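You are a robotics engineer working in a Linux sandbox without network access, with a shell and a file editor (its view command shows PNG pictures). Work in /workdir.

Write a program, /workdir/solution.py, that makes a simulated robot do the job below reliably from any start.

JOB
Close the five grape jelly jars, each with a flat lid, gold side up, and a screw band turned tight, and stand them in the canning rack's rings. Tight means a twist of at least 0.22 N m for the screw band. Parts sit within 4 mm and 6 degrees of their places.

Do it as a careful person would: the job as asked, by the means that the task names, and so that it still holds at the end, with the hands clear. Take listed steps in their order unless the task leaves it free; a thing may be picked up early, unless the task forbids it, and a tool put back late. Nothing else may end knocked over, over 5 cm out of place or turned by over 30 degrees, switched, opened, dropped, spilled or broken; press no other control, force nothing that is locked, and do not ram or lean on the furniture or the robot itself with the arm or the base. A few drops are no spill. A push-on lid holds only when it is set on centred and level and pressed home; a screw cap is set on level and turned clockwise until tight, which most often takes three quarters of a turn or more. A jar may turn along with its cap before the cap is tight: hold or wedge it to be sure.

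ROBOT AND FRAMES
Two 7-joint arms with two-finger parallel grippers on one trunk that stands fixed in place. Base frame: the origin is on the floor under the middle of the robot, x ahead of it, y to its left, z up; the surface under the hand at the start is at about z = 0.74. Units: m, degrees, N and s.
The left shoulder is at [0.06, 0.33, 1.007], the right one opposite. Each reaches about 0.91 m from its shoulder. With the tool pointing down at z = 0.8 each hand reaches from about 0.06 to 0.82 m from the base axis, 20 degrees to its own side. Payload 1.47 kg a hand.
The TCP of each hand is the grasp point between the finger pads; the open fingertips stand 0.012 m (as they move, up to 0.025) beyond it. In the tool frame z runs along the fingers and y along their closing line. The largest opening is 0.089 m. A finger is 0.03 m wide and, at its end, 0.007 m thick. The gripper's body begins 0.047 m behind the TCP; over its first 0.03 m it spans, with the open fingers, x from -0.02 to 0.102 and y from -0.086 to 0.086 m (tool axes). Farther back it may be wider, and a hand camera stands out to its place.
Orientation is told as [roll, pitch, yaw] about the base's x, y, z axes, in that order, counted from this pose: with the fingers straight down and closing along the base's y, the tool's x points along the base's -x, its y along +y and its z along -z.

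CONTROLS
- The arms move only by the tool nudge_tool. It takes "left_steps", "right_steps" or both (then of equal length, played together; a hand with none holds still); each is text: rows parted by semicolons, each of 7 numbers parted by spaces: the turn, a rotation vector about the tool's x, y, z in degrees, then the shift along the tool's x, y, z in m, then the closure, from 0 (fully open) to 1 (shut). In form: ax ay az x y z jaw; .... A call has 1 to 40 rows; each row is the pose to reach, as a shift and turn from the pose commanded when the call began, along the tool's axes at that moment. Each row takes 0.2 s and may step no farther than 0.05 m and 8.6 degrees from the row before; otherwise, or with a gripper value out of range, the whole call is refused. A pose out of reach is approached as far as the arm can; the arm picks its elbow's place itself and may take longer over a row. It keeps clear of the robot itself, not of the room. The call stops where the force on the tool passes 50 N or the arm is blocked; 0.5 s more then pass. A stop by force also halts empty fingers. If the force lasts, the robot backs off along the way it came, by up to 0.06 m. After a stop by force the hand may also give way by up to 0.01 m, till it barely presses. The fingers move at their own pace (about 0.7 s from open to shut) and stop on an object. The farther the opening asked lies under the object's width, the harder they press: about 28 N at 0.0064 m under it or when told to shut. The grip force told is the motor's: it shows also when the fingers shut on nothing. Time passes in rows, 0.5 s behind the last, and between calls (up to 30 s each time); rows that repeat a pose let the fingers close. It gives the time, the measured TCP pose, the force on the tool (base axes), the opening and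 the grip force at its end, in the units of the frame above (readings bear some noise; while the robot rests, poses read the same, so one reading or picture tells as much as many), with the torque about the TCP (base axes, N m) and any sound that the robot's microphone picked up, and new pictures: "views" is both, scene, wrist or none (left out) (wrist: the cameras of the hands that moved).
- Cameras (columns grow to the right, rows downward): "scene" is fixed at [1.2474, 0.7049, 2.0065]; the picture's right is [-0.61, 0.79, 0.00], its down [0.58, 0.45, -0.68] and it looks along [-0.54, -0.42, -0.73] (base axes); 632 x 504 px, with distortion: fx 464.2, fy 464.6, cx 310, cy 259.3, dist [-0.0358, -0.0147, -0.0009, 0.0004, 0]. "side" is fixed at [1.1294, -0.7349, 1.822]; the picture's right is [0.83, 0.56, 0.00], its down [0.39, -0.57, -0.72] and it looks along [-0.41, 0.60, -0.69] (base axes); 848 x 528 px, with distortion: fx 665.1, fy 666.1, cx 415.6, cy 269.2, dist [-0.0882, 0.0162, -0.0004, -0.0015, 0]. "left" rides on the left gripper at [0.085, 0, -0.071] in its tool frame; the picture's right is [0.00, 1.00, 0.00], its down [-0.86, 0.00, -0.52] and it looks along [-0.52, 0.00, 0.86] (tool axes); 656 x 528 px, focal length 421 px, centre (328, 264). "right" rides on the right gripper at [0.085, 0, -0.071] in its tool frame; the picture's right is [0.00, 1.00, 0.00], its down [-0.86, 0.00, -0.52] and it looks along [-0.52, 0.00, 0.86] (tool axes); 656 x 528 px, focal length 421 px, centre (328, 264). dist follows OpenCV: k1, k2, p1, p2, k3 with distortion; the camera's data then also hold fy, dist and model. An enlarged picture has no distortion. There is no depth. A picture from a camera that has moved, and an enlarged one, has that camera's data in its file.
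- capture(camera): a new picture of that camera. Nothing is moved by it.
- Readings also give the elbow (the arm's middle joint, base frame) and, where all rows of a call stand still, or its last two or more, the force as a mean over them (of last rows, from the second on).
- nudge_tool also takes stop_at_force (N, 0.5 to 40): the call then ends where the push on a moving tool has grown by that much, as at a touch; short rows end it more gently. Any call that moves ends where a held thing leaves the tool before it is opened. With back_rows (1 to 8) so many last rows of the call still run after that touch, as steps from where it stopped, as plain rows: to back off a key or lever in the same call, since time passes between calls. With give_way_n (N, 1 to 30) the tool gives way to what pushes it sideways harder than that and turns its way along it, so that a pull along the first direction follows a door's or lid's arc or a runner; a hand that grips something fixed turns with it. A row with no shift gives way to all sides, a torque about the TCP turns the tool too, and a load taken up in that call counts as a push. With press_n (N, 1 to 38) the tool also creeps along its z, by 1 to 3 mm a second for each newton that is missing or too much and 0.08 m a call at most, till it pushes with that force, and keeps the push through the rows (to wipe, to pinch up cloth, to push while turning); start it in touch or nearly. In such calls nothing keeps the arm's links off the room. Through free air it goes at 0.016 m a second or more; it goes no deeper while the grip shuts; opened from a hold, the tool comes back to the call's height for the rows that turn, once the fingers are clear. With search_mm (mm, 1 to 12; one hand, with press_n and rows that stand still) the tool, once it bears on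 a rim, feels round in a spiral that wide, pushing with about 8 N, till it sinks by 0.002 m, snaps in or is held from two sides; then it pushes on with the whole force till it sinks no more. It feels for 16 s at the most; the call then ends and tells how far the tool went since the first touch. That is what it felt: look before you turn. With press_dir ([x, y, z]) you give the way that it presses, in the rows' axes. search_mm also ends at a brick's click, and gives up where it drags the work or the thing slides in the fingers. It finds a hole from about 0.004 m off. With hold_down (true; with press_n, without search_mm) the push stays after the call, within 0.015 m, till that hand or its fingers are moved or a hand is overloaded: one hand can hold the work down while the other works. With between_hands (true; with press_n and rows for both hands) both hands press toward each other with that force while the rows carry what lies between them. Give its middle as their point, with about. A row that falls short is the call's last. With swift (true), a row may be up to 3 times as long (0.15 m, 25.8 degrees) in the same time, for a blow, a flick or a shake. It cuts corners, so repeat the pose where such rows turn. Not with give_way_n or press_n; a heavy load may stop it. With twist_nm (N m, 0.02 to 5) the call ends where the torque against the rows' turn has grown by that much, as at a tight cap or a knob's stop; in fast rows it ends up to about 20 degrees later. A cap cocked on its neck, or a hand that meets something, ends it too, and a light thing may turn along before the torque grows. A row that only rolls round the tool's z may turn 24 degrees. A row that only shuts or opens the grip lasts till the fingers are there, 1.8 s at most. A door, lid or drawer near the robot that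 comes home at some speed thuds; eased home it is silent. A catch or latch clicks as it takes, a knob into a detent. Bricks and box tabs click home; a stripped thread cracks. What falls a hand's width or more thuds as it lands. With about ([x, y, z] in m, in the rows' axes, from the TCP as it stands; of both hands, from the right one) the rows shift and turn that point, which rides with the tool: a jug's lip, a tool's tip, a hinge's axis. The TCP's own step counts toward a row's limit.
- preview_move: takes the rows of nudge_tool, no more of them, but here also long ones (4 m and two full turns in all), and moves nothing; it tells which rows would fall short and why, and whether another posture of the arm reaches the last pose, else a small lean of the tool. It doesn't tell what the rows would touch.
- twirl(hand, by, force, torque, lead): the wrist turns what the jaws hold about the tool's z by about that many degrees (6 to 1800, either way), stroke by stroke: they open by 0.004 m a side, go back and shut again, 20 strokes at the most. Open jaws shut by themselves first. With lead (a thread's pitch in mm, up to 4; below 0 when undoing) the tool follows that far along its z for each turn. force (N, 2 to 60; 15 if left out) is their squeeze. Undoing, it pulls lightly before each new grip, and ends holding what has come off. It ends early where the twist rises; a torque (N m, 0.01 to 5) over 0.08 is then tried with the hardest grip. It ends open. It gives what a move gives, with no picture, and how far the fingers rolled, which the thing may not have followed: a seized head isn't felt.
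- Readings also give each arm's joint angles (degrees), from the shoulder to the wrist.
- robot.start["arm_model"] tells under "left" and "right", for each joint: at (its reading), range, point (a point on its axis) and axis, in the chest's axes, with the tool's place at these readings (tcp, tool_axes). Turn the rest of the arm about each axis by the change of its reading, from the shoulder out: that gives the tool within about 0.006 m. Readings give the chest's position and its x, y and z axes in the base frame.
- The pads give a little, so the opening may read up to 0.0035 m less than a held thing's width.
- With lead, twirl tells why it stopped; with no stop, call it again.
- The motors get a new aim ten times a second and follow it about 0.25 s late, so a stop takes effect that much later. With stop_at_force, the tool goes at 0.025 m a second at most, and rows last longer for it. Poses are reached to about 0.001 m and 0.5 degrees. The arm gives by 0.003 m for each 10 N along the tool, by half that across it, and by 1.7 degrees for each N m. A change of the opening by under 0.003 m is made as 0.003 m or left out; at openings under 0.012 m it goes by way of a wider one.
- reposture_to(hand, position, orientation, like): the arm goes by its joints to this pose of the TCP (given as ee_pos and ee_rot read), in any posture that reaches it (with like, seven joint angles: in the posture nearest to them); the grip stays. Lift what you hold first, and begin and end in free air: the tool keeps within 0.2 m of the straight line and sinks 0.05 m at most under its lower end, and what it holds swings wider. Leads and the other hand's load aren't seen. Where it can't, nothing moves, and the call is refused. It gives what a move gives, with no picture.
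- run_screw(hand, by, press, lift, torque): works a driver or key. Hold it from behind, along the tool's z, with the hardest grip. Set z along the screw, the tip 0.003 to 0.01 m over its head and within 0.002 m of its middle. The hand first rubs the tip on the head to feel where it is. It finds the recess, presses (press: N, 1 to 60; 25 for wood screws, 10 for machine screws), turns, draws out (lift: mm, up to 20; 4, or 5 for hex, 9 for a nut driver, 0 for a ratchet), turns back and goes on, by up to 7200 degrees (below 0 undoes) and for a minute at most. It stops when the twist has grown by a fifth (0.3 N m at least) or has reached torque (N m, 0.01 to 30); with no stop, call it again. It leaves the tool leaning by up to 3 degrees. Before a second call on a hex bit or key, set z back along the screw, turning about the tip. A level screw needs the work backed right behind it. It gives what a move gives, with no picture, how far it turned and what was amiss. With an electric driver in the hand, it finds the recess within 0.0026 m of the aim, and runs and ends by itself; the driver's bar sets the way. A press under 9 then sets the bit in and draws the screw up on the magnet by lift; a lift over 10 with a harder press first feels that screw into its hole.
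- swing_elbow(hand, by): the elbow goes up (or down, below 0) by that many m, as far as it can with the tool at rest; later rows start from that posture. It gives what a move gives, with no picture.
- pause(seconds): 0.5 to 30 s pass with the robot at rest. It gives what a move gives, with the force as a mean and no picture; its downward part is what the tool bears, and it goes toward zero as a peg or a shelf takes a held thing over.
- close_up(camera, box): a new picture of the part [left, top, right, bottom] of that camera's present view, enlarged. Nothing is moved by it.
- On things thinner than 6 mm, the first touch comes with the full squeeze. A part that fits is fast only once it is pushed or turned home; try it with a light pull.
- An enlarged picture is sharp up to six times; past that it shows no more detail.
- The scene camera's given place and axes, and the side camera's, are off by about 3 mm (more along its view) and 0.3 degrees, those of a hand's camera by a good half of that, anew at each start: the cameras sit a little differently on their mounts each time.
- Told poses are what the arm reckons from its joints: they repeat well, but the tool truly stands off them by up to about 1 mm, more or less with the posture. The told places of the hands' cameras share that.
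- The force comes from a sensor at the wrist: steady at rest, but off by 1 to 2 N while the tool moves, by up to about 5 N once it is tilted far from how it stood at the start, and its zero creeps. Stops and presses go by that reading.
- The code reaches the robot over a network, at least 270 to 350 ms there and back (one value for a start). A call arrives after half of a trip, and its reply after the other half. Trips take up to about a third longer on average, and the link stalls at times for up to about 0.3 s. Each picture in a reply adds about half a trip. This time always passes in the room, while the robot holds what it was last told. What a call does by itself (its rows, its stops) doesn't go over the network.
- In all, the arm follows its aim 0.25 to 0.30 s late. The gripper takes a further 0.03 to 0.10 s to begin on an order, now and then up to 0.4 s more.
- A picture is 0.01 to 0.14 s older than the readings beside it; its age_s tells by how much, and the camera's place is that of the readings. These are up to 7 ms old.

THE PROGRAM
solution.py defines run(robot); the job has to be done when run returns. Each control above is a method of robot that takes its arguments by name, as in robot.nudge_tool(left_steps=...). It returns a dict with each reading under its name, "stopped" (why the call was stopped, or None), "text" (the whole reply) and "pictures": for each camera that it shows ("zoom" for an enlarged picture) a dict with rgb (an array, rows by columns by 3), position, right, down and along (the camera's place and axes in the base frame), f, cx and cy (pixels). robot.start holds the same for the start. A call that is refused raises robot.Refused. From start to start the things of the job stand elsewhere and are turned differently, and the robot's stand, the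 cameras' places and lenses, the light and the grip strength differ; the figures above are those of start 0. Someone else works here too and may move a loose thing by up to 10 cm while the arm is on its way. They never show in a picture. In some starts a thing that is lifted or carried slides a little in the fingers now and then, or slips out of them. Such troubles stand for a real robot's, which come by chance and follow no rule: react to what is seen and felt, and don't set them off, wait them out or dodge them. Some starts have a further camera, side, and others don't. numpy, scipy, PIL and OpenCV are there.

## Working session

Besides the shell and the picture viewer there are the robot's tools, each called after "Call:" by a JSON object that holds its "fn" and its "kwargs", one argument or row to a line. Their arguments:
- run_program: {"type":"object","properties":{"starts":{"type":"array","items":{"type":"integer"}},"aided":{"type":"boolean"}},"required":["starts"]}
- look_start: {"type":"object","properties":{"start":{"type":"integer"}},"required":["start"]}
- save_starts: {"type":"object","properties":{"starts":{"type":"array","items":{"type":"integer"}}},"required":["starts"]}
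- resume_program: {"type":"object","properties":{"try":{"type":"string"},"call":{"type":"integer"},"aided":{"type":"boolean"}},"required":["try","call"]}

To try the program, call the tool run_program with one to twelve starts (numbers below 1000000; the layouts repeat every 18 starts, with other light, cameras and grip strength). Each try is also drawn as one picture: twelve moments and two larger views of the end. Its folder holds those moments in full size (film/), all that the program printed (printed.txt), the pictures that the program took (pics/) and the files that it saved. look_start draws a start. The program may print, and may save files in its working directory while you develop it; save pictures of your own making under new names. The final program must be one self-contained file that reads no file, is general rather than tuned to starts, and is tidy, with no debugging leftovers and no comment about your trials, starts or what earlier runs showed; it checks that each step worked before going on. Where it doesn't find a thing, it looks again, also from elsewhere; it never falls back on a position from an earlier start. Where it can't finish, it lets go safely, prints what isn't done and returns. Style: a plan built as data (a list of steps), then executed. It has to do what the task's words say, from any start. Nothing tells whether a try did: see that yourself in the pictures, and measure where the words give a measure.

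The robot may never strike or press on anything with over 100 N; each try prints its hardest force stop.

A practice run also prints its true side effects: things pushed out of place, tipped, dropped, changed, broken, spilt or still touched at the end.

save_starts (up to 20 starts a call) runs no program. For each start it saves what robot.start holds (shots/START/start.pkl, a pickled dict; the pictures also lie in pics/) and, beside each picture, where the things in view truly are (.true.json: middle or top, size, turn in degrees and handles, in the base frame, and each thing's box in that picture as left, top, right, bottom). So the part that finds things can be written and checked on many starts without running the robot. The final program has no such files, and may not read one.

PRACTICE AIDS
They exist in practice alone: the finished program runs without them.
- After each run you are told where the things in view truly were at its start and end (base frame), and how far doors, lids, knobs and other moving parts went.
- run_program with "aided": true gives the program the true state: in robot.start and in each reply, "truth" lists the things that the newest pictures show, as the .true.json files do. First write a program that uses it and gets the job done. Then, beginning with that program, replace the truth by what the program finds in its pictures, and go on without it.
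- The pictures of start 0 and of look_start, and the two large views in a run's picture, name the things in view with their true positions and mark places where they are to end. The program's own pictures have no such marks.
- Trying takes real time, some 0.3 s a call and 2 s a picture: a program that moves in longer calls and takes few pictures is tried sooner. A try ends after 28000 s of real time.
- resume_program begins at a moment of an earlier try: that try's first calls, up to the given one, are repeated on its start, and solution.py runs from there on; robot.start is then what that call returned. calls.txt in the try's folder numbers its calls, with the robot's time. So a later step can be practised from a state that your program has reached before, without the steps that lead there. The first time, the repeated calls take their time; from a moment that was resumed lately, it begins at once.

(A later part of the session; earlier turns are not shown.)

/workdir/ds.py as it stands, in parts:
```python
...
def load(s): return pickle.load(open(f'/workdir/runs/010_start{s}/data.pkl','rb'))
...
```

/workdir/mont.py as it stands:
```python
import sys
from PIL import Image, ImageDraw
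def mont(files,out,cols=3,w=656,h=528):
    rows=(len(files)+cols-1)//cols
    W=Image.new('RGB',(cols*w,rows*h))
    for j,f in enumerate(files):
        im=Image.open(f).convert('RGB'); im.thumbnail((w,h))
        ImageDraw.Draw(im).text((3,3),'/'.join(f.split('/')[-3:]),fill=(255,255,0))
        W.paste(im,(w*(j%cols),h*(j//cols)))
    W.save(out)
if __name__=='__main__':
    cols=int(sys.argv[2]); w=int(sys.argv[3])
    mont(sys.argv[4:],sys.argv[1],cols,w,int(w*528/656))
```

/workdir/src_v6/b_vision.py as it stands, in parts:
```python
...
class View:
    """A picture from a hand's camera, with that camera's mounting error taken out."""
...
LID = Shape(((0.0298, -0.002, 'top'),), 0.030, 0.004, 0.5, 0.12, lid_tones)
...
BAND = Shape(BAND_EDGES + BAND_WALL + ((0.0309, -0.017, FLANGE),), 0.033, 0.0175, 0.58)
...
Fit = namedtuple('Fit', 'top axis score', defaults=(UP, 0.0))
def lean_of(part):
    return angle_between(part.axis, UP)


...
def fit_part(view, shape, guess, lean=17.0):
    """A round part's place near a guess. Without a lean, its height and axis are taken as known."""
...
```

View /workdir/v/ends032.png

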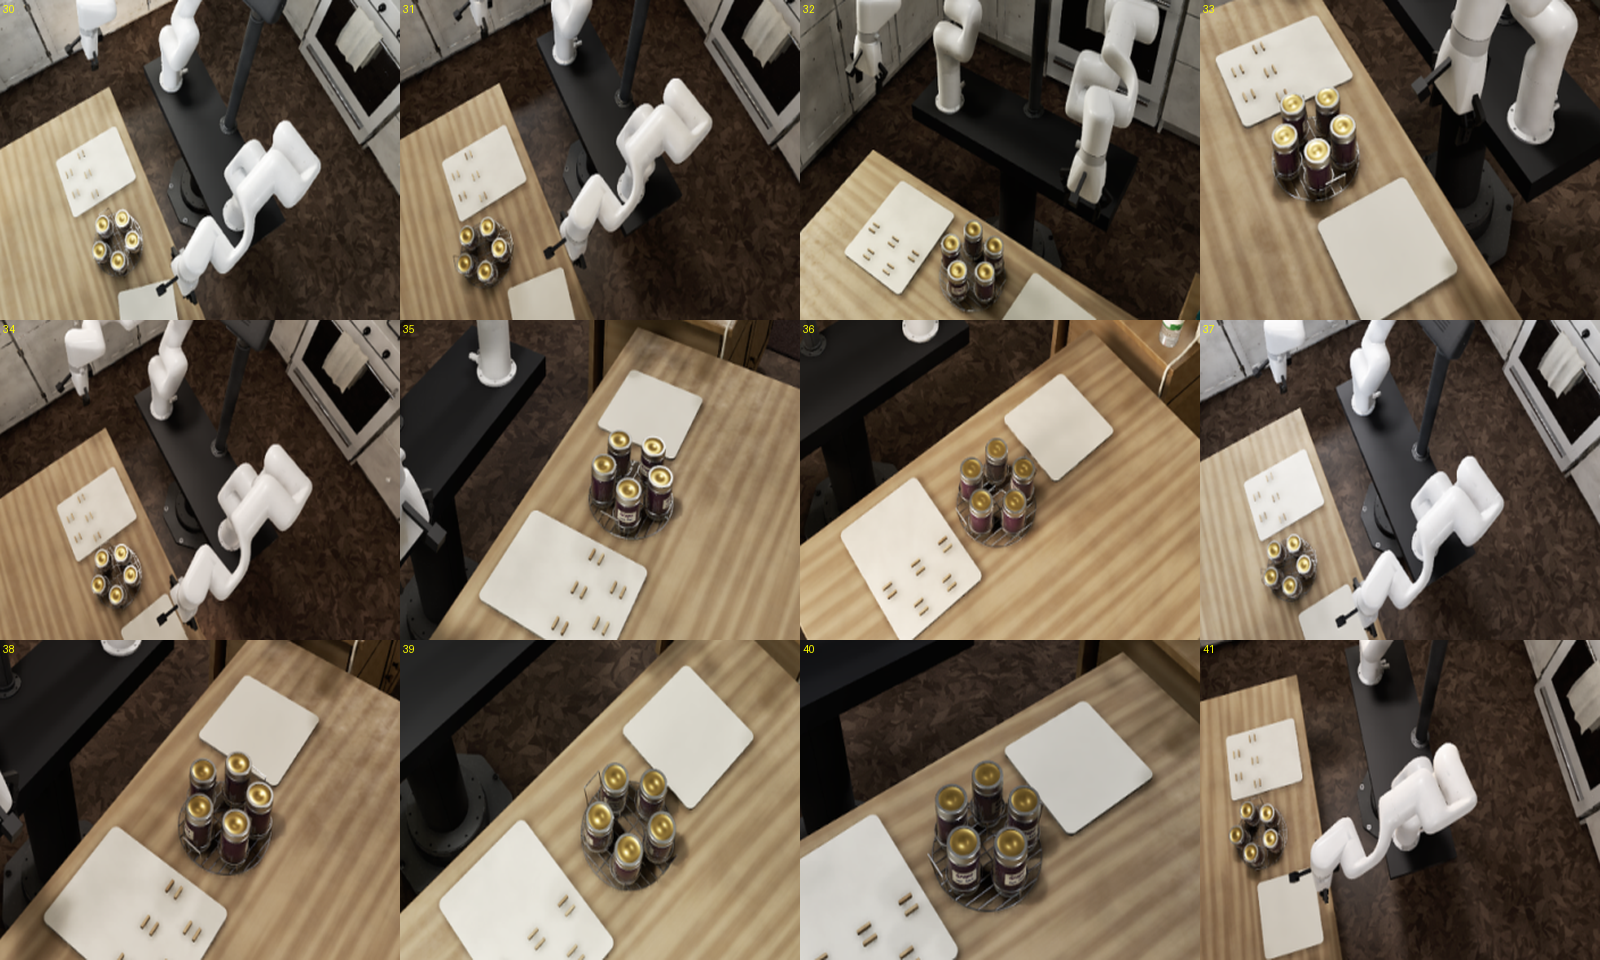

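```bash
cd /workdir && P=runs/032_start39/pics; python3 mont.py v/m.png 4 400 $P/553_zoom.png $P/555_zoom.png $P/561_zoom.png $P/562_zoom.png $P/582_left.png $P/584_zoom.png $P/596_zoom.png $P/600_right.png $P/602_zoom.png $P/609_zoom.png $P/610_zoom.png $P/618_zoom.png; awk '$1>490 && $1<545' runs/032_start39/calls.txt | awk '{printf "%s:%s:%s ", $1,$2,substr($4,1,5)}'
```

```text
491:1201.9:nudge 492:1203.9:nudge 493:1205.2:nudge 494:1210.9:nudge 495:1213.0:nudge 496:1214.8:nudge 497:1216.1:nudge 498:1218.0:nudge 499:1218.4:close 500:1223.0:nudge 501:1223.4:close 502:1226.5:nudge 503:1228.6:nudge 504:1230.4:nudge 505:1233.9:nudge 506:1238.6:nudge 507:1239.0:close 508:1241.5:close 509:1244.0:nudge 510:1245.5:nudge 511:1246.7:nudge 512:1251.0:nudge 513:1252.8:nudge 514:1253.9:repos 515:1257.2:nudge 516:1262.6:nudge 517:1264.5:nudge 518:1269.8:nudge 519:1271.1:nudge 520:1273.0:nudge 521:1274.2:nudge 522:1276.9:nudge 523:1279.1:repos 524:1281.0:repos 525:1281.4:captu 526:1283.8:repos 527:1284.2:captu 528:1287.8:nudge 529:1288.1:close 530:1293.2:nudge 531:1295.2:repos 532:1300.0:nudge 533:1301.8:nudge 534:1303.7:nudge 535:1305.0:nudge 536:1309.1:nudge 537:1311.0:nudge 538:1313.0:nudge 539:1314.3:nudge 540:1316.0:nudge 541:1316.3:close 542:1318.4:nudge 543:1320.5:nudge 544:1322.8:repos 
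```

View /workdir/v/m.png

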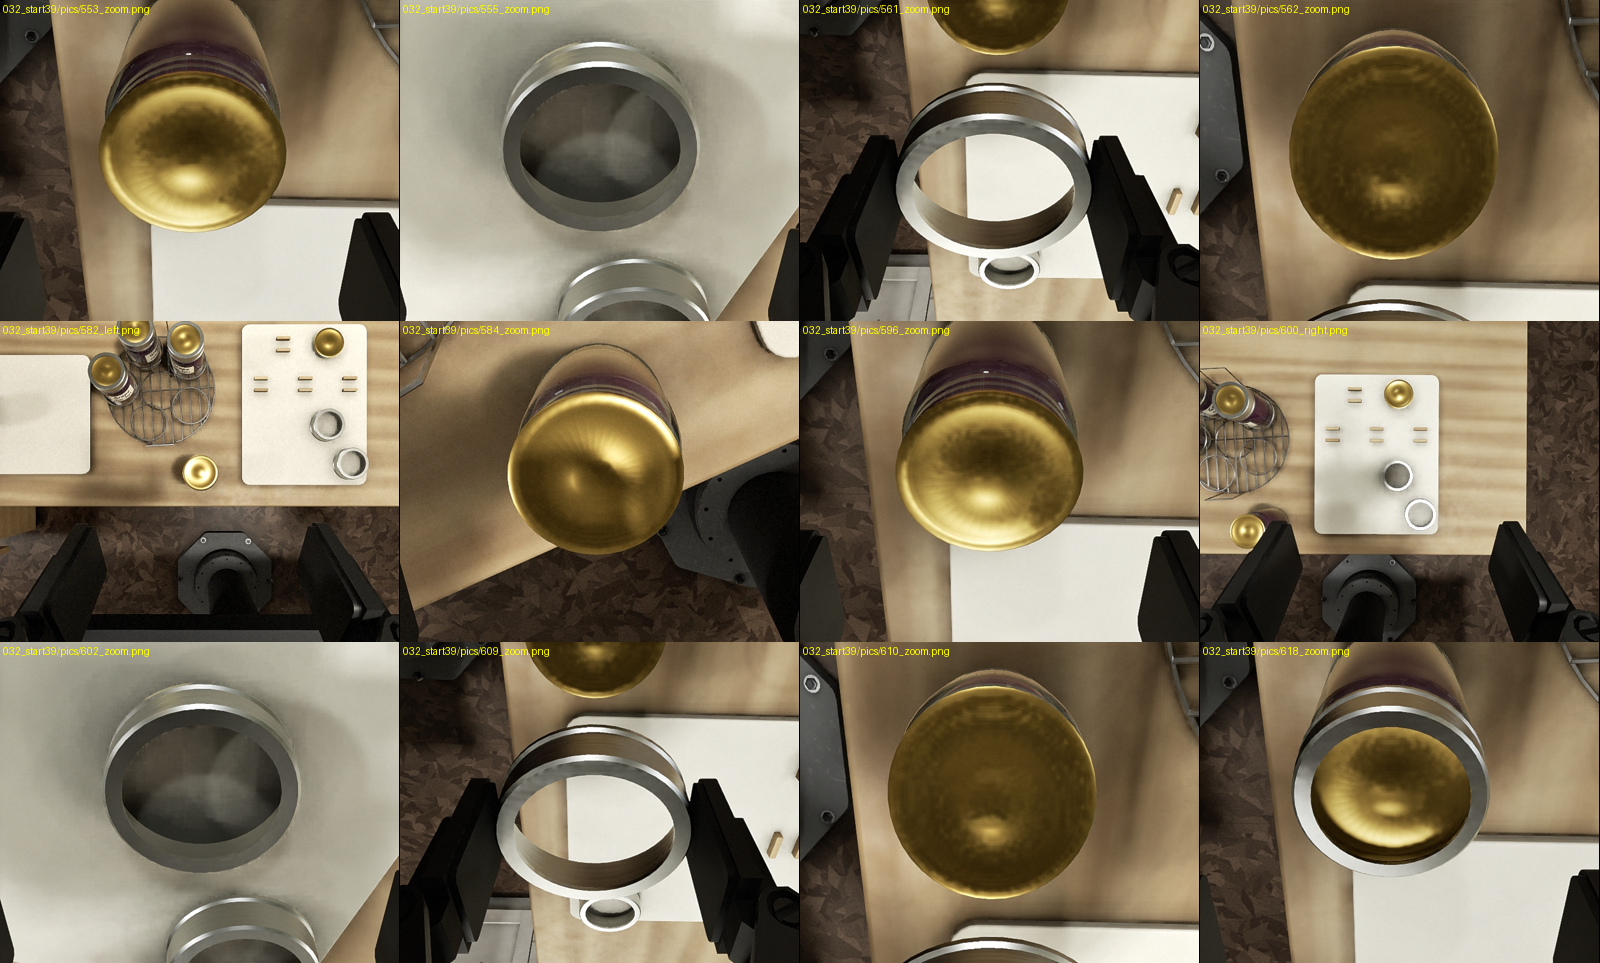

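```bash
cd /workdir && cat > t61.py <<'EOF'
exec(open('/workdir/rp.py').read())
def V(n):
    p=f'/workdir/runs/032_start39/pics/{n}_zoom.png'; j=json.load(open(p[:-4]+'.json')); j['rgb']=np.array(Image.open(p).convert('RGB')); return View(j,np.zeros(6))
def mid(v,z):
    px=np.array([328.,264.]); r=np.r_[(px-v.middle)/v.focal,1]@v.axes; return v.origin+r*(z-v.origin[2])/r[2]
for a,b in ((561,562),(609,610)):
    v=V(a); w=V(b)
    lid=fit_part(w,LID,Fit(mid(w,0.838)),lean=0)
    tool_z=v.origin[2]-0.071
    band=fit_part(v,BAND,Fit(mid(v,tool_z-0.007)))
    print(a,'camera',v.origin.round(4),'band-camera',((band.top-v.origin)*1e3).round(1),'lean',lean_of(band).round(1),'score',round(band.score,2),'| lid',lid.top.round(4),round(lid.score,2))
EOF
python3 t61.py
```

```text
561 camera [0.4848 0.1567 0.9823] band-camera [  1.4 -78.6 -77.4] lean 5.2 score 0.45 | lid [0.4862 0.1189 0.8357] 0.79
609 camera [0.4868 0.1558 0.983 ] band-camera [  0.6 -77.9 -77.6] lean 5.2 score 0.44 | lid [0.4859 0.1182 0.8355] 0.8
```

Call:
{"fn": "run_program", "kwargs": {
  "starts": [42,43,44,45,46,47,48,49,50,51,52,53],
  "aided": false
}}

```text
start 42: the program ran to its end; ended at 1670 s after 722 calls; force stops 0; side effects: none; picture: runs/033_start42/film.png
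truly, at the start (base frame, m): canning rack middle [0.627, 0.188, 0.771], turned -91.0 degrees; grape jelly jar middle [0.458, 0.497, 0.796], turned -15.0 degrees; flat lid middle [0.62, -0.005, 0.758], turned -90.0 degrees; grape jelly jar middle [0.496, 0.371, 0.796], turned -111.0 degrees; flat lid middle [0.62, -0.095, 0.758], turned -90.0 degrees; grape jelly jar middle [0.56, 0.47, 0.796], turned -90.0 degrees; flat lid middle [0.62, -0.185, 0.758], turned -90.0 degrees; grape jelly jar middle [0.699, 0.574, 0.793], turned -52.0 degrees; flat lid middle [0.701, -0.05, 0.758], turned -90.0 degrees; grape jelly jar middle [0.642, 0.379, 0.796], turned -102.0 degrees; flat lid middle [0.701, -0.14, 0.758], turned -90.0 degrees; screw band middle [0.458, -0.005, 0.757], turned -90.0 degrees; screw band middle [0.458, -0.095, 0.757], turned -90.0 degrees; screw band middle [0.458, -0.185, 0.757], turned -90.0 degrees; screw band middle [0.538, -0.05, 0.757], turned -90.0 degrees; screw band middle [0.538, -0.14, 0.757], turned -90.0 degrees
truly, at the end (base frame, m): canning rack middle [0.627, 0.188, 0.771], turned -91.0 degrees; grape jelly jar middle [0.566, 0.232, 0.793], turned 1.0 degrees; flat lid middle [0.652, 0.259, 0.841], turned -5.0 degrees; grape jelly jar middle [0.652, 0.259, 0.793], turned -125.0 degrees; flat lid middle [0.702, 0.186, 0.841], turned 54.0 degrees; grape jelly jar middle [0.649, 0.115, 0.793], turned -147.0 degrees; flat lid middle [0.566, 0.232, 0.841], turned 57.0 degrees; grape jelly jar middle [0.566, 0.145, 0.793], turned -53.0 degrees; flat lid middle [0.65, 0.115, 0.841], turned -54.0 degrees; grape jelly jar middle [0.703, 0.186, 0.793], turned -41.0 degrees; flat lid middle [0.567, 0.145, 0.841], turned 13.0 degrees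; screw band middle [0.652, 0.259, 0.836], turned -101.0 degrees; screw band middle [0.649, 0.115, 0.836], turned 37.0 degrees; screw band middle [0.566, 0.145, 0.836], turned 8.0 degrees; screw band middle [0.703, 0.186, 0.836], turned 3.0 degrees; screw band middle [0.566, 0.232, 0.836], turned 45.0 degrees
Setback at "bring jar 2 to the work place": a part is not where it was seen
All five jars are closed tight and stand in the rack.

start 43: the program ran to its end; ended at 1738 s after 738 calls; force stops 0; side effects: none; picture: runs/033_start43/film.png
truly, at the start (base frame, m): canning rack middle [0.676, 0.076, 0.771], turned -91.0 degrees; grape jelly jar middle [0.493, 0.474, 0.796], turned 157.0 degrees; flat lid middle [0.67, -0.105, 0.758], turned -90.0 degrees; grape jelly jar middle [0.532, 0.29, 0.796], turned -81.0 degrees; flat lid middle [0.67, -0.195, 0.758], turned -90.0 degrees; grape jelly jar middle [0.61, 0.37, 0.796], turned -90.0 degrees; flat lid middle [0.67, -0.285, 0.758], turned -90.0 degrees; grape jelly jar middle [0.751, 0.467, 0.793], turned -119.0 degrees; flat lid middle [0.751, -0.15, 0.758], turned -90.0 degrees; grape jelly jar middle [0.706, 0.275, 0.796], turned -128.0 degrees; flat lid middle [0.751, -0.24, 0.758], turned -90.0 degrees; screw band middle [0.508, -0.105, 0.757], turned -90.0 degrees; screw band middle [0.508, -0.195, 0.757], turned -90.0 degrees; screw band middle [0.508, -0.285, 0.757], turned -90.0 degrees; screw band middle [0.588, -0.15, 0.757], turned -90.0 degrees; screw band middle [0.588, -0.24, 0.757], turned -90.0 degrees
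truly, at the end (base frame, m): canning rack middle [0.676, 0.076, 0.771], turned -91.0 degrees; grape jelly jar middle [0.615, 0.032, 0.793], turned 162.0 degrees; flat lid middle [0.699, 0.005, 0.841], turned -63.0 degrees; grape jelly jar middle [0.699, 0.004, 0.793], turned -105.0 degrees; flat lid middle [0.752, 0.076, 0.841], turned 76.0 degrees; grape jelly jar middle [0.699, 0.148, 0.793], turned -91.0 degrees; flat lid middle [0.615, 0.032, 0.841], turned 46.0 degrees; grape jelly jar middle [0.617, 0.122, 0.793], turned -20.0 degrees; flat lid middle [0.698, 0.149, 0.841], turned -13.0 degrees; grape jelly jar middle [0.752, 0.077, 0.793], turned -38.0 degrees; flat lid middle [0.617, 0.122, 0.841], turned 131.0 degrees; screw band middle [0.699, 0.004, 0.836], turned 49.0 degrees; screw band middle [0.699, 0.148, 0.836], turned 79.0 degrees; screw band middle [0.617, 0.122, 0.836], turned 127.0 degrees; screw band middle [0.752, 0.077, 0.836], turned 56.0 degrees; screw band middle [0.615, 0.032, 0.836], turned 39.0 degrees
Setback at "stand jar 4 in the rack": something slipped in the left hand
All five jars are closed tight and stand in the rack.

start 44: the program ran to its end; ended at 1785 s after 739 calls; force stops 0; side effects: none; picture: runs/033_start44/film.png
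truly, at the start (base frame, m): canning rack middle [0.593, 0.098, 0.771], turned -89.0 degrees; grape jelly jar middle [0.458, 0.424, 0.796], turned -135.0 degrees; flat lid middle [0.62, -0.105, 0.758], turned -90.0 degrees; grape jelly jar middle [0.475, 0.302, 0.796], turned 42.0 degrees; flat lid middle [0.62, -0.195, 0.758], turned -90.0 degrees; grape jelly jar middle [0.574, 0.375, 0.796], turned -92.0 degrees; flat lid middle [0.62, -0.285, 0.758], turned -90.0 degrees; grape jelly jar middle [0.654, 0.474, 0.796], turned -96.0 degrees; flat lid middle [0.701, -0.15, 0.758], turned -90.0 degrees; grape jelly jar middle [0.649, 0.292, 0.796], turned -100.0 degrees; flat lid middle [0.701, -0.24, 0.758], turned -90.0 degrees; screw band middle [0.458, -0.105, 0.757], turned -90.0 degrees; screw band middle [0.458, -0.195, 0.757], turned -90.0 degrees; screw band middle [0.458, -0.285, 0.757], turned -90.0 degrees; screw band middle [0.538, -0.15, 0.757], turned -90.0 degrees; screw band middle [0.542, -0.307, 0.757], turned -6.0 degrees
truly, at the end (base frame, m): canning rack middle [0.675, 0.068, 0.771], turned -88.0 degrees; grape jelly jar middle [0.615, 0.023, 0.793], turned -114.0 degrees; flat lid middle [0.699, -0.002, 0.841], turned -18.0 degrees; grape jelly jar middle [0.699, -0.002, 0.793], turned 58.0 degrees; flat lid middle [0.75, 0.072, 0.841], turned -177.0 degrees; grape jelly jar middle [0.695, 0.14, 0.793], turned -85.0 degrees; flat lid middle [0.614, 0.111, 0.841], turned 150.0 degrees; grape jelly jar middle [0.614, 0.112, 0.793], turned 17.0 degrees; flat lid middle [0.695, 0.14, 0.841], turned -1.0 degrees; grape jelly jar middle [0.749, 0.072, 0.793], turned -7.0 degrees; flat lid middle [0.615, 0.023, 0.841], turned 57.0 degrees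; screw band middle [0.699, -0.002, 0.836], turned 88.0 degrees; screw band middle [0.695, 0.14, 0.836], turned -18.0 degrees; screw band middle [0.615, 0.023, 0.836], turned 56.0 degrees; screw band middle [0.749, 0.072, 0.836], turned 96.0 degrees; screw band middle [0.614, 0.112, 0.836], turned -125.0 degrees
Setback at "stand jar 4 in the rack": something slipped in the left hand
All five jars are closed tight and stand in the rack.

start 45: the program ran to its end; ended at 1810 s after 782 calls; force stops 0; side effects: none; picture: runs/033_start45/film.png
truly, at the start (base frame, m): canning rack middle [0.716, 0.23, 0.771], turned -89.0 degrees; grape jelly jar middle [0.578, 0.616, 0.796], turned -105.0 degrees; flat lid middle [0.72, 0.045, 0.758], turned -90.0 degrees; grape jelly jar middle [0.562, 0.441, 0.796], turned 165.0 degrees; flat lid middle [0.72, -0.045, 0.758], turned -90.0 degrees; grape jelly jar middle [0.654, 0.535, 0.796], turned -91.0 degrees; flat lid middle [0.72, -0.135, 0.758], turned -90.0 degrees; grape jelly jar middle [0.872, 0.603, 0.788], turned 57.0 degrees; flat lid middle [0.801, 0.0, 0.758], turned -90.0 degrees; grape jelly jar middle [0.746, 0.513, 0.796], turned -2.0 degrees; flat lid middle [0.801, -0.09, 0.758], turned -90.0 degrees; screw band middle [0.547, 0.091, 0.755], turned 9.0 degrees; screw band middle [0.558, -0.045, 0.757], turned -90.0 degrees; screw band middle [0.558, -0.135, 0.757], turned -90.0 degrees; screw band middle [0.638, 0.0, 0.757], turned -90.0 degrees; screw band middle [0.638, -0.09, 0.757], turned -90.0 degrees
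truly, at the end (base frame, m): canning rack middle [0.716, 0.23, 0.771], turned -89.0 degrees; grape jelly jar middle [0.651, 0.273, 0.793], turned -90.0 degrees; flat lid middle [0.737, 0.303, 0.841], turned -24.0 degrees; grape jelly jar middle [0.737, 0.303, 0.793], turned -160.0 degrees; flat lid middle [0.792, 0.231, 0.841], turned 74.0 degrees; grape jelly jar middle [0.792, 0.231, 0.793], turned -30.0 degrees; flat lid middle [0.651, 0.273, 0.841], turned 57.0 degrees; grape jelly jar middle [0.657, 0.185, 0.793], turned 44.0 degrees; flat lid middle [0.742, 0.16, 0.841], turned 92.0 degrees; grape jelly jar middle [0.742, 0.16, 0.793], turned 87.0 degrees; flat lid middle [0.657, 0.184, 0.841], turned 10.0 degrees; screw band middle [0.737, 0.303, 0.836], turned 62.0 degrees; screw band middle [0.742, 0.16, 0.836], turned 172.0 degrees; screw band middle [0.657, 0.185, 0.836], turned 3.0 degrees; screw band middle [0.792, 0.231, 0.836], turned 48.0 degrees; screw band middle [0.651, 0.273, 0.836], turned 39.0 degrees
Setback at "stand jar 2 in the rack": something slipped in the left hand
Setback at "set a band on jar 4": the jar is not under the band
All five jars are closed tight and stand in the rack.

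start 46: the program ran to its end; ended at 1789 s after 749 calls; force stops 0; side effects: none; picture: runs/033_start46/film.png
truly, at the start (base frame, m): canning rack middle [0.688, 0.134, 0.771], turned 85.0 degrees; grape jelly jar middle [0.502, 0.411, 0.796], turned 158.0 degrees; flat lid middle [0.67, -0.055, 0.758], turned -90.0 degrees; grape jelly jar middle [0.605, 0.382, 0.796], turned 68.0 degrees; flat lid middle [0.67, -0.145, 0.758], turned -90.0 degrees; grape jelly jar middle [0.638, 0.477, 0.796], turned -101.0 degrees; flat lid middle [0.67, -0.235, 0.758], turned -90.0 degrees; grape jelly jar middle [0.742, 0.49, 0.796], turned -61.0 degrees; flat lid middle [0.751, -0.1, 0.758], turned -90.0 degrees; grape jelly jar middle [0.7, 0.384, 0.796], turned -109.0 degrees; flat lid middle [0.751, -0.19, 0.758], turned -90.0 degrees; screw band middle [0.508, -0.055, 0.757], turned -90.0 degrees; screw band middle [0.508, -0.145, 0.757], turned -90.0 degrees; screw band middle [0.508, -0.235, 0.757], turned -90.0 degrees; screw band middle [0.588, -0.1, 0.757], turned -90.0 degrees; screw band middle [0.588, -0.19, 0.757], turned -90.0 degrees
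truly, at the end (base frame, m): canning rack middle [0.688, 0.134, 0.771], turned 85.0 degrees; grape jelly jar middle [0.745, 0.084, 0.793], turned 137.0 degrees; flat lid middle [0.753, 0.173, 0.841], turned 11.0 degrees; grape jelly jar middle [0.753, 0.173, 0.793], turned 89.0 degrees; flat lid middle [0.745, 0.083, 0.841], turned -40.0 degrees; grape jelly jar middle [0.658, 0.065, 0.793], turned -91.0 degrees; flat lid middle [0.659, 0.065, 0.841], turned 44.0 degrees; grape jelly jar middle [0.614, 0.141, 0.793], turned -126.0 degrees; flat lid middle [0.672, 0.208, 0.841], turned 26.0 degrees; grape jelly jar middle [0.671, 0.208, 0.793], turned -78.0 degrees; flat lid middle [0.615, 0.142, 0.841], turned -33.0 degrees; screw band middle [0.753, 0.173, 0.836], turned 110.0 degrees; screw band middle [0.671, 0.208, 0.836], turned 33.0 degrees; screw band middle [0.614, 0.141, 0.836], turned -39.0 degrees; screw band middle [0.745, 0.084, 0.836], turned -39.0 degrees; screw band middle [0.658, 0.065, 0.836], turned 35.0 degrees
Setback at "set a band on jar 3": a part is not where it was seen
All five jars are closed tight and stand in the rack.

start 47: the program ran to its end; ended at 1698 s after 708 calls; force stops 0; side effects: none; picture: runs/033_start47/film.png
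truly, at the start (base frame, m): canning rack middle [0.71, 0.143, 0.771], turned -90.0 degrees; grape jelly jar middle [0.591, 0.519, 0.796], turned 52.0 degrees; flat lid middle [0.72, -0.055, 0.758], turned -90.0 degrees; grape jelly jar middle [0.567, 0.394, 0.796], turned 102.0 degrees; flat lid middle [0.72, -0.145, 0.758], turned -90.0 degrees; grape jelly jar middle [0.66, 0.42, 0.796], turned -90.0 degrees; flat lid middle [0.72, -0.235, 0.758], turned -90.0 degrees; grape jelly jar middle [0.78, 0.465, 0.796], turned 37.0 degrees; flat lid middle [0.801, -0.1, 0.758], turned -90.0 degrees; grape jelly jar middle [0.756, 0.348, 0.796], turned -74.0 degrees; flat lid middle [0.801, -0.19, 0.758], turned -90.0 degrees; screw band middle [0.544, 0.02, 0.749], turned -172.0 degrees; screw band middle [0.558, -0.145, 0.757], turned -90.0 degrees; screw band middle [0.558, -0.235, 0.757], turned -90.0 degrees; screw band middle [0.638, -0.1, 0.757], turned -90.0 degrees; screw band middle [0.638, -0.19, 0.757], turned -90.0 degrees
truly, at the end (base frame, m): canning rack middle [0.71, 0.143, 0.771], turned -90.0 degrees; grape jelly jar middle [0.649, 0.186, 0.793], turned 98.0 degrees; flat lid middle [0.787, 0.144, 0.841], turned 26.0 degrees; grape jelly jar middle [0.787, 0.144, 0.793], turned 162.0 degrees; flat lid middle [0.733, 0.214, 0.841], turned -14.0 degrees; grape jelly jar middle [0.734, 0.071, 0.793], turned -110.0 degrees; flat lid middle [0.649, 0.186, 0.841], turned 78.0 degrees; grape jelly jar middle [0.651, 0.098, 0.793], turned 45.0 degrees; flat lid middle [0.735, 0.071, 0.841], turned -27.0 degrees; grape jelly jar middle [0.733, 0.214, 0.793], turned -56.0 degrees; flat lid middle [0.651, 0.098, 0.841], turned 30.0 degrees; screw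 band middle [0.787, 0.144, 0.836], turned -42.0 degrees; screw band middle [0.734, 0.071, 0.836], turned 58.0 degrees; screw band middle [0.651, 0.098, 0.836], turned 27.0 degrees; screw band middle [0.733, 0.214, 0.836], turned -14.0 degrees; screw band middle [0.649, 0.186, 0.836], turned 71.0 degrees
All five jars are closed tight and stand in the rack.

start 48: the program ran to its end; ended at 1750 s after 764 calls; force stops 0; side effects: none; picture: runs/033_start48/film.png
truly, at the start (base frame, m): canning rack middle [0.598, 0.164, 0.771], turned -87.0 degrees; grape jelly jar middle [0.479, 0.517, 0.796], turned -116.0 degrees; flat lid middle [0.62, -0.055, 0.758], turned -90.0 degrees; grape jelly jar middle [0.468, 0.406, 0.796], turned -82.0 degrees; flat lid middle [0.62, -0.145, 0.758], turned -90.0 degrees; grape jelly jar middle [0.59, 0.472, 0.796], turned -107.0 degrees; flat lid middle [0.62, -0.235, 0.758], turned -90.0 degrees; grape jelly jar middle [0.716, 0.518, 0.796], turned -152.0 degrees; flat lid middle [0.701, -0.1, 0.758], turned -90.0 degrees; grape jelly jar middle [0.584, 0.378, 0.796], turned 62.0 degrees; flat lid middle [0.701, -0.19, 0.758], turned -90.0 degrees; screw band middle [0.458, -0.055, 0.757], turned -90.0 degrees; screw band middle [0.458, -0.145, 0.757], turned -90.0 degrees; screw band middle [0.458, -0.235, 0.757], turned -90.0 degrees; screw band middle [0.538, -0.1, 0.757], turned -90.0 degrees; screw band middle [0.538, -0.19, 0.757], turned -90.0 degrees
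truly, at the end (base frame, m): canning rack middle [0.598, 0.164, 0.771], turned -87.0 degrees; grape jelly jar middle [0.534, 0.205, 0.793], turned -101.0 degrees; flat lid middle [0.617, 0.237, 0.841], turned -53.0 degrees; grape jelly jar middle [0.673, 0.17, 0.793], turned -67.0 degrees; flat lid middle [0.673, 0.17, 0.841], turned 12.0 degrees; grape jelly jar middle [0.626, 0.095, 0.793], turned -166.0 degrees; flat lid middle [0.534, 0.205, 0.841], turned 62.0 degrees; grape jelly jar middle [0.54, 0.117, 0.793], turned -169.0 degrees; flat lid middle [0.626, 0.095, 0.841], turned -71.0 degrees; grape jelly jar middle [0.617, 0.237, 0.793], turned 34.0 degrees; flat lid middle [0.54, 0.116, 0.841], turned -11.0 degrees; screw band middle [0.617, 0.237, 0.836], turned 55.0 degrees; screw band middle [0.626, 0.095, 0.836], turned 21.0 degrees; screw band middle [0.54, 0.117, 0.836], turned -17.0 degrees; screw band middle [0.673, 0.17, 0.836], turned -10.0 degrees; screw band middle [0.534, 0.205, 0.836], turned 58.0 degrees
Setback at "bring jar 1 to the work place": something slipped in the left hand
Setback at "stand jar 4 in the rack": something slipped in the left hand
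All five jars are closed tight and stand in the rack.

start 49: the program ran to its end; ended at 1678 s after 722 calls; force stops 0; side effects: none; picture: runs/033_start49/film.png
truly, at the start (base frame, m): canning rack middle [0.733, 0.235, 0.771], turned -9.0 degrees; grape jelly jar middle [0.54, 0.62, 0.796], turned -114.0 degrees; flat lid middle [0.67, 0.045, 0.758], turned -90.0 degrees; grape jelly jar middle [0.524, 0.439, 0.796], turned 58.0 degrees; flat lid middle [0.67, -0.045, 0.758], turned -90.0 degrees; grape jelly jar middle [0.603, 0.528, 0.796], turned -100.0 degrees; flat lid middle [0.67, -0.135, 0.758], turned -90.0 degrees; grape jelly jar middle [0.727, 0.588, 0.796], turned 167.0 degrees; flat lid middle [0.751, 0.0, 0.758], turned -90.0 degrees; grape jelly jar middle [0.689, 0.462, 0.796], turned 135.0 degrees; flat lid middle [0.751, -0.09, 0.758], turned -90.0 degrees; screw band middle [0.53, 0.11, 0.753], turned 93.0 degrees; screw band middle [0.508, -0.045, 0.757], turned -90.0 degrees; screw band middle [0.517, -0.183, 0.755], turned -113.0 degrees; screw band middle [0.588, 0.0, 0.757], turned -90.0 degrees; screw band middle [0.588, -0.09, 0.757], turned -90.0 degrees
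truly, at the end (base frame, m): canning rack middle [0.733, 0.235, 0.771], turned -9.0 degrees; grape jelly jar middle [0.666, 0.268, 0.793], turned -91.0 degrees; flat lid middle [0.808, 0.247, 0.841], turned 36.0 degrees; grape jelly jar middle [0.808, 0.248, 0.793], turned 119.0 degrees; flat lid middle [0.744, 0.309, 0.841], turned 67.0 degrees; grape jelly jar middle [0.768, 0.168, 0.793], turned -32.0 degrees; flat lid middle [0.666, 0.268, 0.841], turned 63.0 degrees; grape jelly jar middle [0.681, 0.183, 0.793], turned 162.0 degrees; flat lid middle [0.768, 0.168, 0.841], turned 79.0 degrees; grape jelly jar middle [0.744, 0.309, 0.793], turned 172.0 degrees; flat lid middle [0.681, 0.183, 0.841], turned 23.0 degrees; screw band middle [0.808, 0.248, 0.836], turned -157.0 degrees; screw band middle [0.768, 0.168, 0.836], turned 98.0 degrees; screw band middle [0.681, 0.183, 0.836], turned -1.0 degrees; screw band middle [0.744, 0.309, 0.836], turned 19.0 degrees; screw band middle [0.666, 0.268, 0.836], turned 53.0 degrees
All five jars are closed tight and stand in the rack.

start 50: the program ran to its end; ended at 1742 s after 745 calls; force stops 0; side effects: none; picture: runs/033_start50/film.png
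truly, at the start (base frame, m): canning rack middle [0.603, 0.148, 0.771], turned -96.0 degrees; grape jelly jar middle [0.508, 0.51, 0.796], turned 160.0 degrees; flat lid middle [0.67, -0.055, 0.758], turned -90.0 degrees; grape jelly jar middle [0.527, 0.363, 0.796], turned -86.0 degrees; flat lid middle [0.67, -0.145, 0.758], turned -90.0 degrees; grape jelly jar middle [0.611, 0.437, 0.796], turned -95.0 degrees; flat lid middle [0.67, -0.235, 0.758], turned -90.0 degrees; grape jelly jar middle [0.696, 0.51, 0.796], turned -75.0 degrees; flat lid middle [0.751, -0.1, 0.758], turned -90.0 degrees; grape jelly jar middle [0.616, 0.333, 0.796], turned 179.0 degrees; flat lid middle [0.751, -0.19, 0.758], turned -90.0 degrees; screw band middle [0.508, -0.055, 0.757], turned -90.0 degrees; screw band middle [0.508, -0.145, 0.757], turned -90.0 degrees; screw band middle [0.508, -0.235, 0.757], turned -90.0 degrees; screw band middle [0.588, -0.1, 0.757], turned -90.0 degrees; screw band middle [0.588, -0.19, 0.757], turned -90.0 degrees
truly, at the end (base frame, m): canning rack middle [0.603, 0.148, 0.771], turned -96.0 degrees; grape jelly jar middle [0.546, 0.198, 0.793], turned 161.0 degrees; flat lid middle [0.632, 0.217, 0.841], turned -74.0 degrees; grape jelly jar middle [0.679, 0.142, 0.793], turned -77.0 degrees; flat lid middle [0.678, 0.142, 0.841], turned -48.0 degrees; grape jelly jar middle [0.618, 0.074, 0.793], turned -161.0 degrees; flat lid middle [0.545, 0.198, 0.841], turned 17.0 degrees; grape jelly jar middle [0.539, 0.11, 0.793], turned -106.0 degrees; flat lid middle [0.618, 0.074, 0.841], turned -97.0 degrees; grape jelly jar middle [0.633, 0.217, 0.793], turned 138.0 degrees; flat lid middle [0.539, 0.11, 0.841], turned -22.0 degrees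; screw band middle [0.633, 0.217, 0.836], turned -125.0 degrees; screw band middle [0.618, 0.074, 0.836], turned -8.0 degrees; screw band middle [0.539, 0.11, 0.836], turned -27.0 degrees; screw band middle [0.679, 0.142, 0.836], turned -41.0 degrees; screw band middle [0.546, 0.198, 0.836], turned 9.0 degrees
Setback at "bring jar 4 to the work place": something slipped in the left hand
All five jars are closed tight and stand in the rack.

start 51: the program ran to its end; ended at 1736 s after 750 calls; force stops 0; side effects: none; picture: runs/033_start51/film.png
truly, at the start (base frame, m): canning rack middle [0.61, 0.14, 0.771], turned -90.0 degrees; grape jelly jar middle [0.482, 0.5, 0.796], turned -104.0 degrees; flat lid middle [0.62, -0.055, 0.758], turned -90.0 degrees; grape jelly jar middle [0.464, 0.402, 0.796], turned -9.0 degrees; flat lid middle [0.62, -0.145, 0.758], turned -90.0 degrees; grape jelly jar middle [0.56, 0.42, 0.796], turned -90.0 degrees; flat lid middle [0.62, -0.235, 0.758], turned -90.0 degrees; grape jelly jar middle [0.701, 0.5, 0.793], turned 59.0 degrees; flat lid middle [0.701, -0.1, 0.758], turned -90.0 degrees; grape jelly jar middle [0.58, 0.313, 0.796], turned -174.0 degrees; flat lid middle [0.701, -0.19, 0.758], turned -90.0 degrees; screw band middle [0.458, -0.055, 0.757], turned -90.0 degrees; screw band middle [0.458, -0.145, 0.757], turned -90.0 degrees; screw band middle [0.458, -0.235, 0.757], turned -90.0 degrees; screw band middle [0.538, -0.1, 0.757], turned -90.0 degrees; screw band middle [0.538, -0.19, 0.757], turned -90.0 degrees
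truly, at the end (base frame, m): canning rack middle [0.61, 0.14, 0.771], turned -90.0 degrees; grape jelly jar middle [0.549, 0.183, 0.793], turned -93.0 degrees; flat lid middle [0.633, 0.213, 0.841], turned -24.0 degrees; grape jelly jar middle [0.686, 0.14, 0.793], turned 3.0 degrees; flat lid middle [0.686, 0.14, 0.841], turned 81.0 degrees; grape jelly jar middle [0.634, 0.07, 0.793], turned -146.0 degrees; flat lid middle [0.548, 0.183, 0.841], turned 60.0 degrees; grape jelly jar middle [0.55, 0.096, 0.793], turned 58.0 degrees; flat lid middle [0.633, 0.07, 0.841], turned -60.0 degrees; grape jelly jar middle [0.632, 0.213, 0.793], turned -134.0 degrees; flat lid middle [0.55, 0.096, 0.841], turned 39.0 degrees; screw band middle [0.632, 0.213, 0.836], turned 84.0 degrees; screw band middle [0.634, 0.07, 0.836], turned 39.0 degrees; screw band middle [0.55, 0.096, 0.836], turned 32.0 degrees; screw band middle [0.686, 0.14, 0.836], turned 19.0 degrees; screw band middle [0.549, 0.183, 0.836], turned 42.0 degrees
Setback at "set a band on jar 4": the fingers came down on something
All five jars are closed tight and stand in the rack.

start 52: the program ran to its end; ended at 1648 s after 719 calls; force stops 0; side effects: none; picture: runs/033_start52/film.png
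truly, at the start (base frame, m): canning rack middle [0.605, 0.175, 0.771], turned -91.0 degrees; grape jelly jar middle [0.482, 0.55, 0.796], turned -104.0 degrees; flat lid middle [0.62, -0.005, 0.758], turned -90.0 degrees; grape jelly jar middle [0.482, 0.39, 0.796], turned -81.0 degrees; flat lid middle [0.62, -0.095, 0.758], turned -90.0 degrees; grape jelly jar middle [0.56, 0.47, 0.796], turned -90.0 degrees; flat lid middle [0.62, -0.185, 0.758], turned -90.0 degrees; grape jelly jar middle [0.638, 0.55, 0.796], turned -70.0 degrees; flat lid middle [0.701, -0.05, 0.758], turned -90.0 degrees; grape jelly jar middle [0.66, 0.373, 0.796], turned 150.0 degrees; flat lid middle [0.701, -0.14, 0.758], turned -90.0 degrees; screw band middle [0.458, -0.005, 0.757], turned -90.0 degrees; screw band middle [0.458, -0.095, 0.757], turned -90.0 degrees; screw band middle [0.502, -0.222, 0.757], turned -173.0 degrees; screw band middle [0.538, -0.05, 0.757], turned -90.0 degrees; screw band middle [0.538, -0.14, 0.757], turned -90.0 degrees
truly, at the end (base frame, m): canning rack middle [0.605, 0.175, 0.771], turned -91.0 degrees; grape jelly jar middle [0.544, 0.221, 0.793], turned -96.0 degrees; flat lid middle [0.63, 0.246, 0.841], turned -36.0 degrees; grape jelly jar middle [0.63, 0.247, 0.793], turned -97.0 degrees; flat lid middle [0.68, 0.175, 0.841], turned 39.0 degrees; grape jelly jar middle [0.627, 0.104, 0.793], turned -149.0 degrees; flat lid middle [0.544, 0.221, 0.841], turned 58.0 degrees; grape jelly jar middle [0.544, 0.132, 0.793], turned -102.0 degrees; flat lid middle [0.628, 0.104, 0.841], turned -53.0 degrees; grape jelly jar middle [0.68, 0.175, 0.793], turned -178.0 degrees; flat lid middle [0.544, 0.132, 0.841], turned 7.0 degrees; screw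 band middle [0.63, 0.247, 0.836], turned 74.0 degrees; screw band middle [0.627, 0.104, 0.836], turned -22.0 degrees; screw band middle [0.544, 0.132, 0.836], turned -77.0 degrees; screw band middle [0.68, 0.175, 0.836], turned 17.0 degrees; screw band middle [0.544, 0.221, 0.836], turned 36.0 degrees
All five jars are closed tight and stand in the rack.

start 53: the program ran to its end; ended at 1798 s after 775 calls; force stops 0; side effects: none; picture: runs/033_start53/film.png
truly, at the start (base frame, m): canning rack middle [0.624, 0.138, 0.771], turned -92.0 degrees; grape jelly jar middle [0.453, 0.437, 0.796], turned 61.0 degrees; flat lid middle [0.62, -0.055, 0.758], turned -90.0 degrees; grape jelly jar middle [0.528, 0.328, 0.796], turned 57.0 degrees; flat lid middle [0.62, -0.145, 0.758], turned -90.0 degrees; grape jelly jar middle [0.56, 0.42, 0.796], turned -90.0 degrees; flat lid middle [0.62, -0.235, 0.758], turned -90.0 degrees; grape jelly jar middle [0.703, 0.498, 0.793], turned -100.0 degrees; flat lid middle [0.701, -0.1, 0.758], turned -90.0 degrees; grape jelly jar middle [0.653, 0.356, 0.796], turned -10.0 degrees; flat lid middle [0.701, -0.19, 0.758], turned -90.0 degrees; screw band middle [0.444, 0.002, 0.754], turned 103.0 degrees; screw band middle [0.458, -0.145, 0.757], turned -90.0 degrees; screw band middle [0.511, -0.286, 0.755], turned 70.0 degrees; screw band middle [0.538, -0.1, 0.757], turned -90.0 degrees; screw band middle [0.538, -0.19, 0.757], turned -90.0 degrees
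truly, at the end (base frame, m): canning rack middle [0.624, 0.138, 0.771], turned -92.0 degrees; grape jelly jar middle [0.643, 0.065, 0.793], turned 28.0 degrees; flat lid middle [0.699, 0.135, 0.841], turned 28.0 degrees; grape jelly jar middle [0.699, 0.135, 0.793], turned 79.0 degrees; flat lid middle [0.649, 0.207, 0.841], turned 12.0 degrees; grape jelly jar middle [0.563, 0.184, 0.793], turned -48.0 degrees; flat lid middle [0.564, 0.184, 0.841], turned 77.0 degrees; grape jelly jar middle [0.562, 0.096, 0.793], turned -100.0 degrees; flat lid middle [0.643, 0.065, 0.841], turned -40.0 degrees; grape jelly jar middle [0.649, 0.208, 0.793], turned -6.0 degrees; flat lid middle [0.561, 0.096, 0.841], turned 38.0 degrees; screw band middle [0.699, 0.135, 0.836], turned -128.0 degrees; screw band middle [0.643, 0.065, 0.836], turned 0.0 degrees; screw band middle [0.562, 0.096, 0.836], turned -159.0 degrees; screw band middle [0.649, 0.208, 0.836], turned -9.0 degrees; screw band middle [0.563, 0.184, 0.836], turned 56.0 degrees
Setback at "bring jar 3 to the work place": something slipped in the left hand
Setback at "set a band on jar 5": the right fingers did not close on their part
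All five jars are closed tight and stand in the rack.
```

```bash
cd /workdir; ls runs/033_start44/film; python3 - <<'EOF'
import glob,json
for p in sorted(glob.glob('/workdir/runs/033_start44/pics/*_left.json'),key=lambda p:int(p.split('/')[-1].split('_')[0]))[:22]:
    j=json.load(open(p)); print(p.split('/')[-1],[round(v,3) for v in j['position']])
EOF
```

```text
00_0s.png
01_58s.png
02_103s.png
03_172s.png
04_270s.png
05_423s.png
06_587s.png
07_810s.png
08_1003s.png
09_1237s.png
10_1451s.png
11_1785s.png
000_left.json [0.353, 0.15, 1.106]
009_left.json [0.617, 0.431, 1.274]
011_left.json [0.597, 0.14, 1.273]
055_left.json [0.616, 0.431, 1.274]
057_left.json [0.459, 0.098, 1.184]
077_left.json [0.569, 0.098, 1.094]
184_left.json [0.569, 0.098, 1.094]
200_left.json [0.716, -0.07, 0.953]
211_left.json [0.617, 0.429, 1.273]
213_left.json [0.541, 0.069, 1.183]
231_left.json [0.651, 0.069, 1.094]
332_left.json [0.651, 0.069, 1.094]
347_left.json [0.799, 0.1, 0.962]
359_left.json [0.617, 0.431, 1.274]
362_left.json [0.541, 0.071, 1.184]
379_left.json [0.651, 0.071, 1.094]
470_left.json [0.653, 0.069, 1.094]
482_left.json [0.744, 0.07, 0.94]
493_left.json [0.617, 0.43, 1.274]
495_left.json [0.54, 0.069, 1.184]
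512_left.json [0.65, 0.069, 1.094]
603_left.json [0.651, 0.068, 1.094]
```

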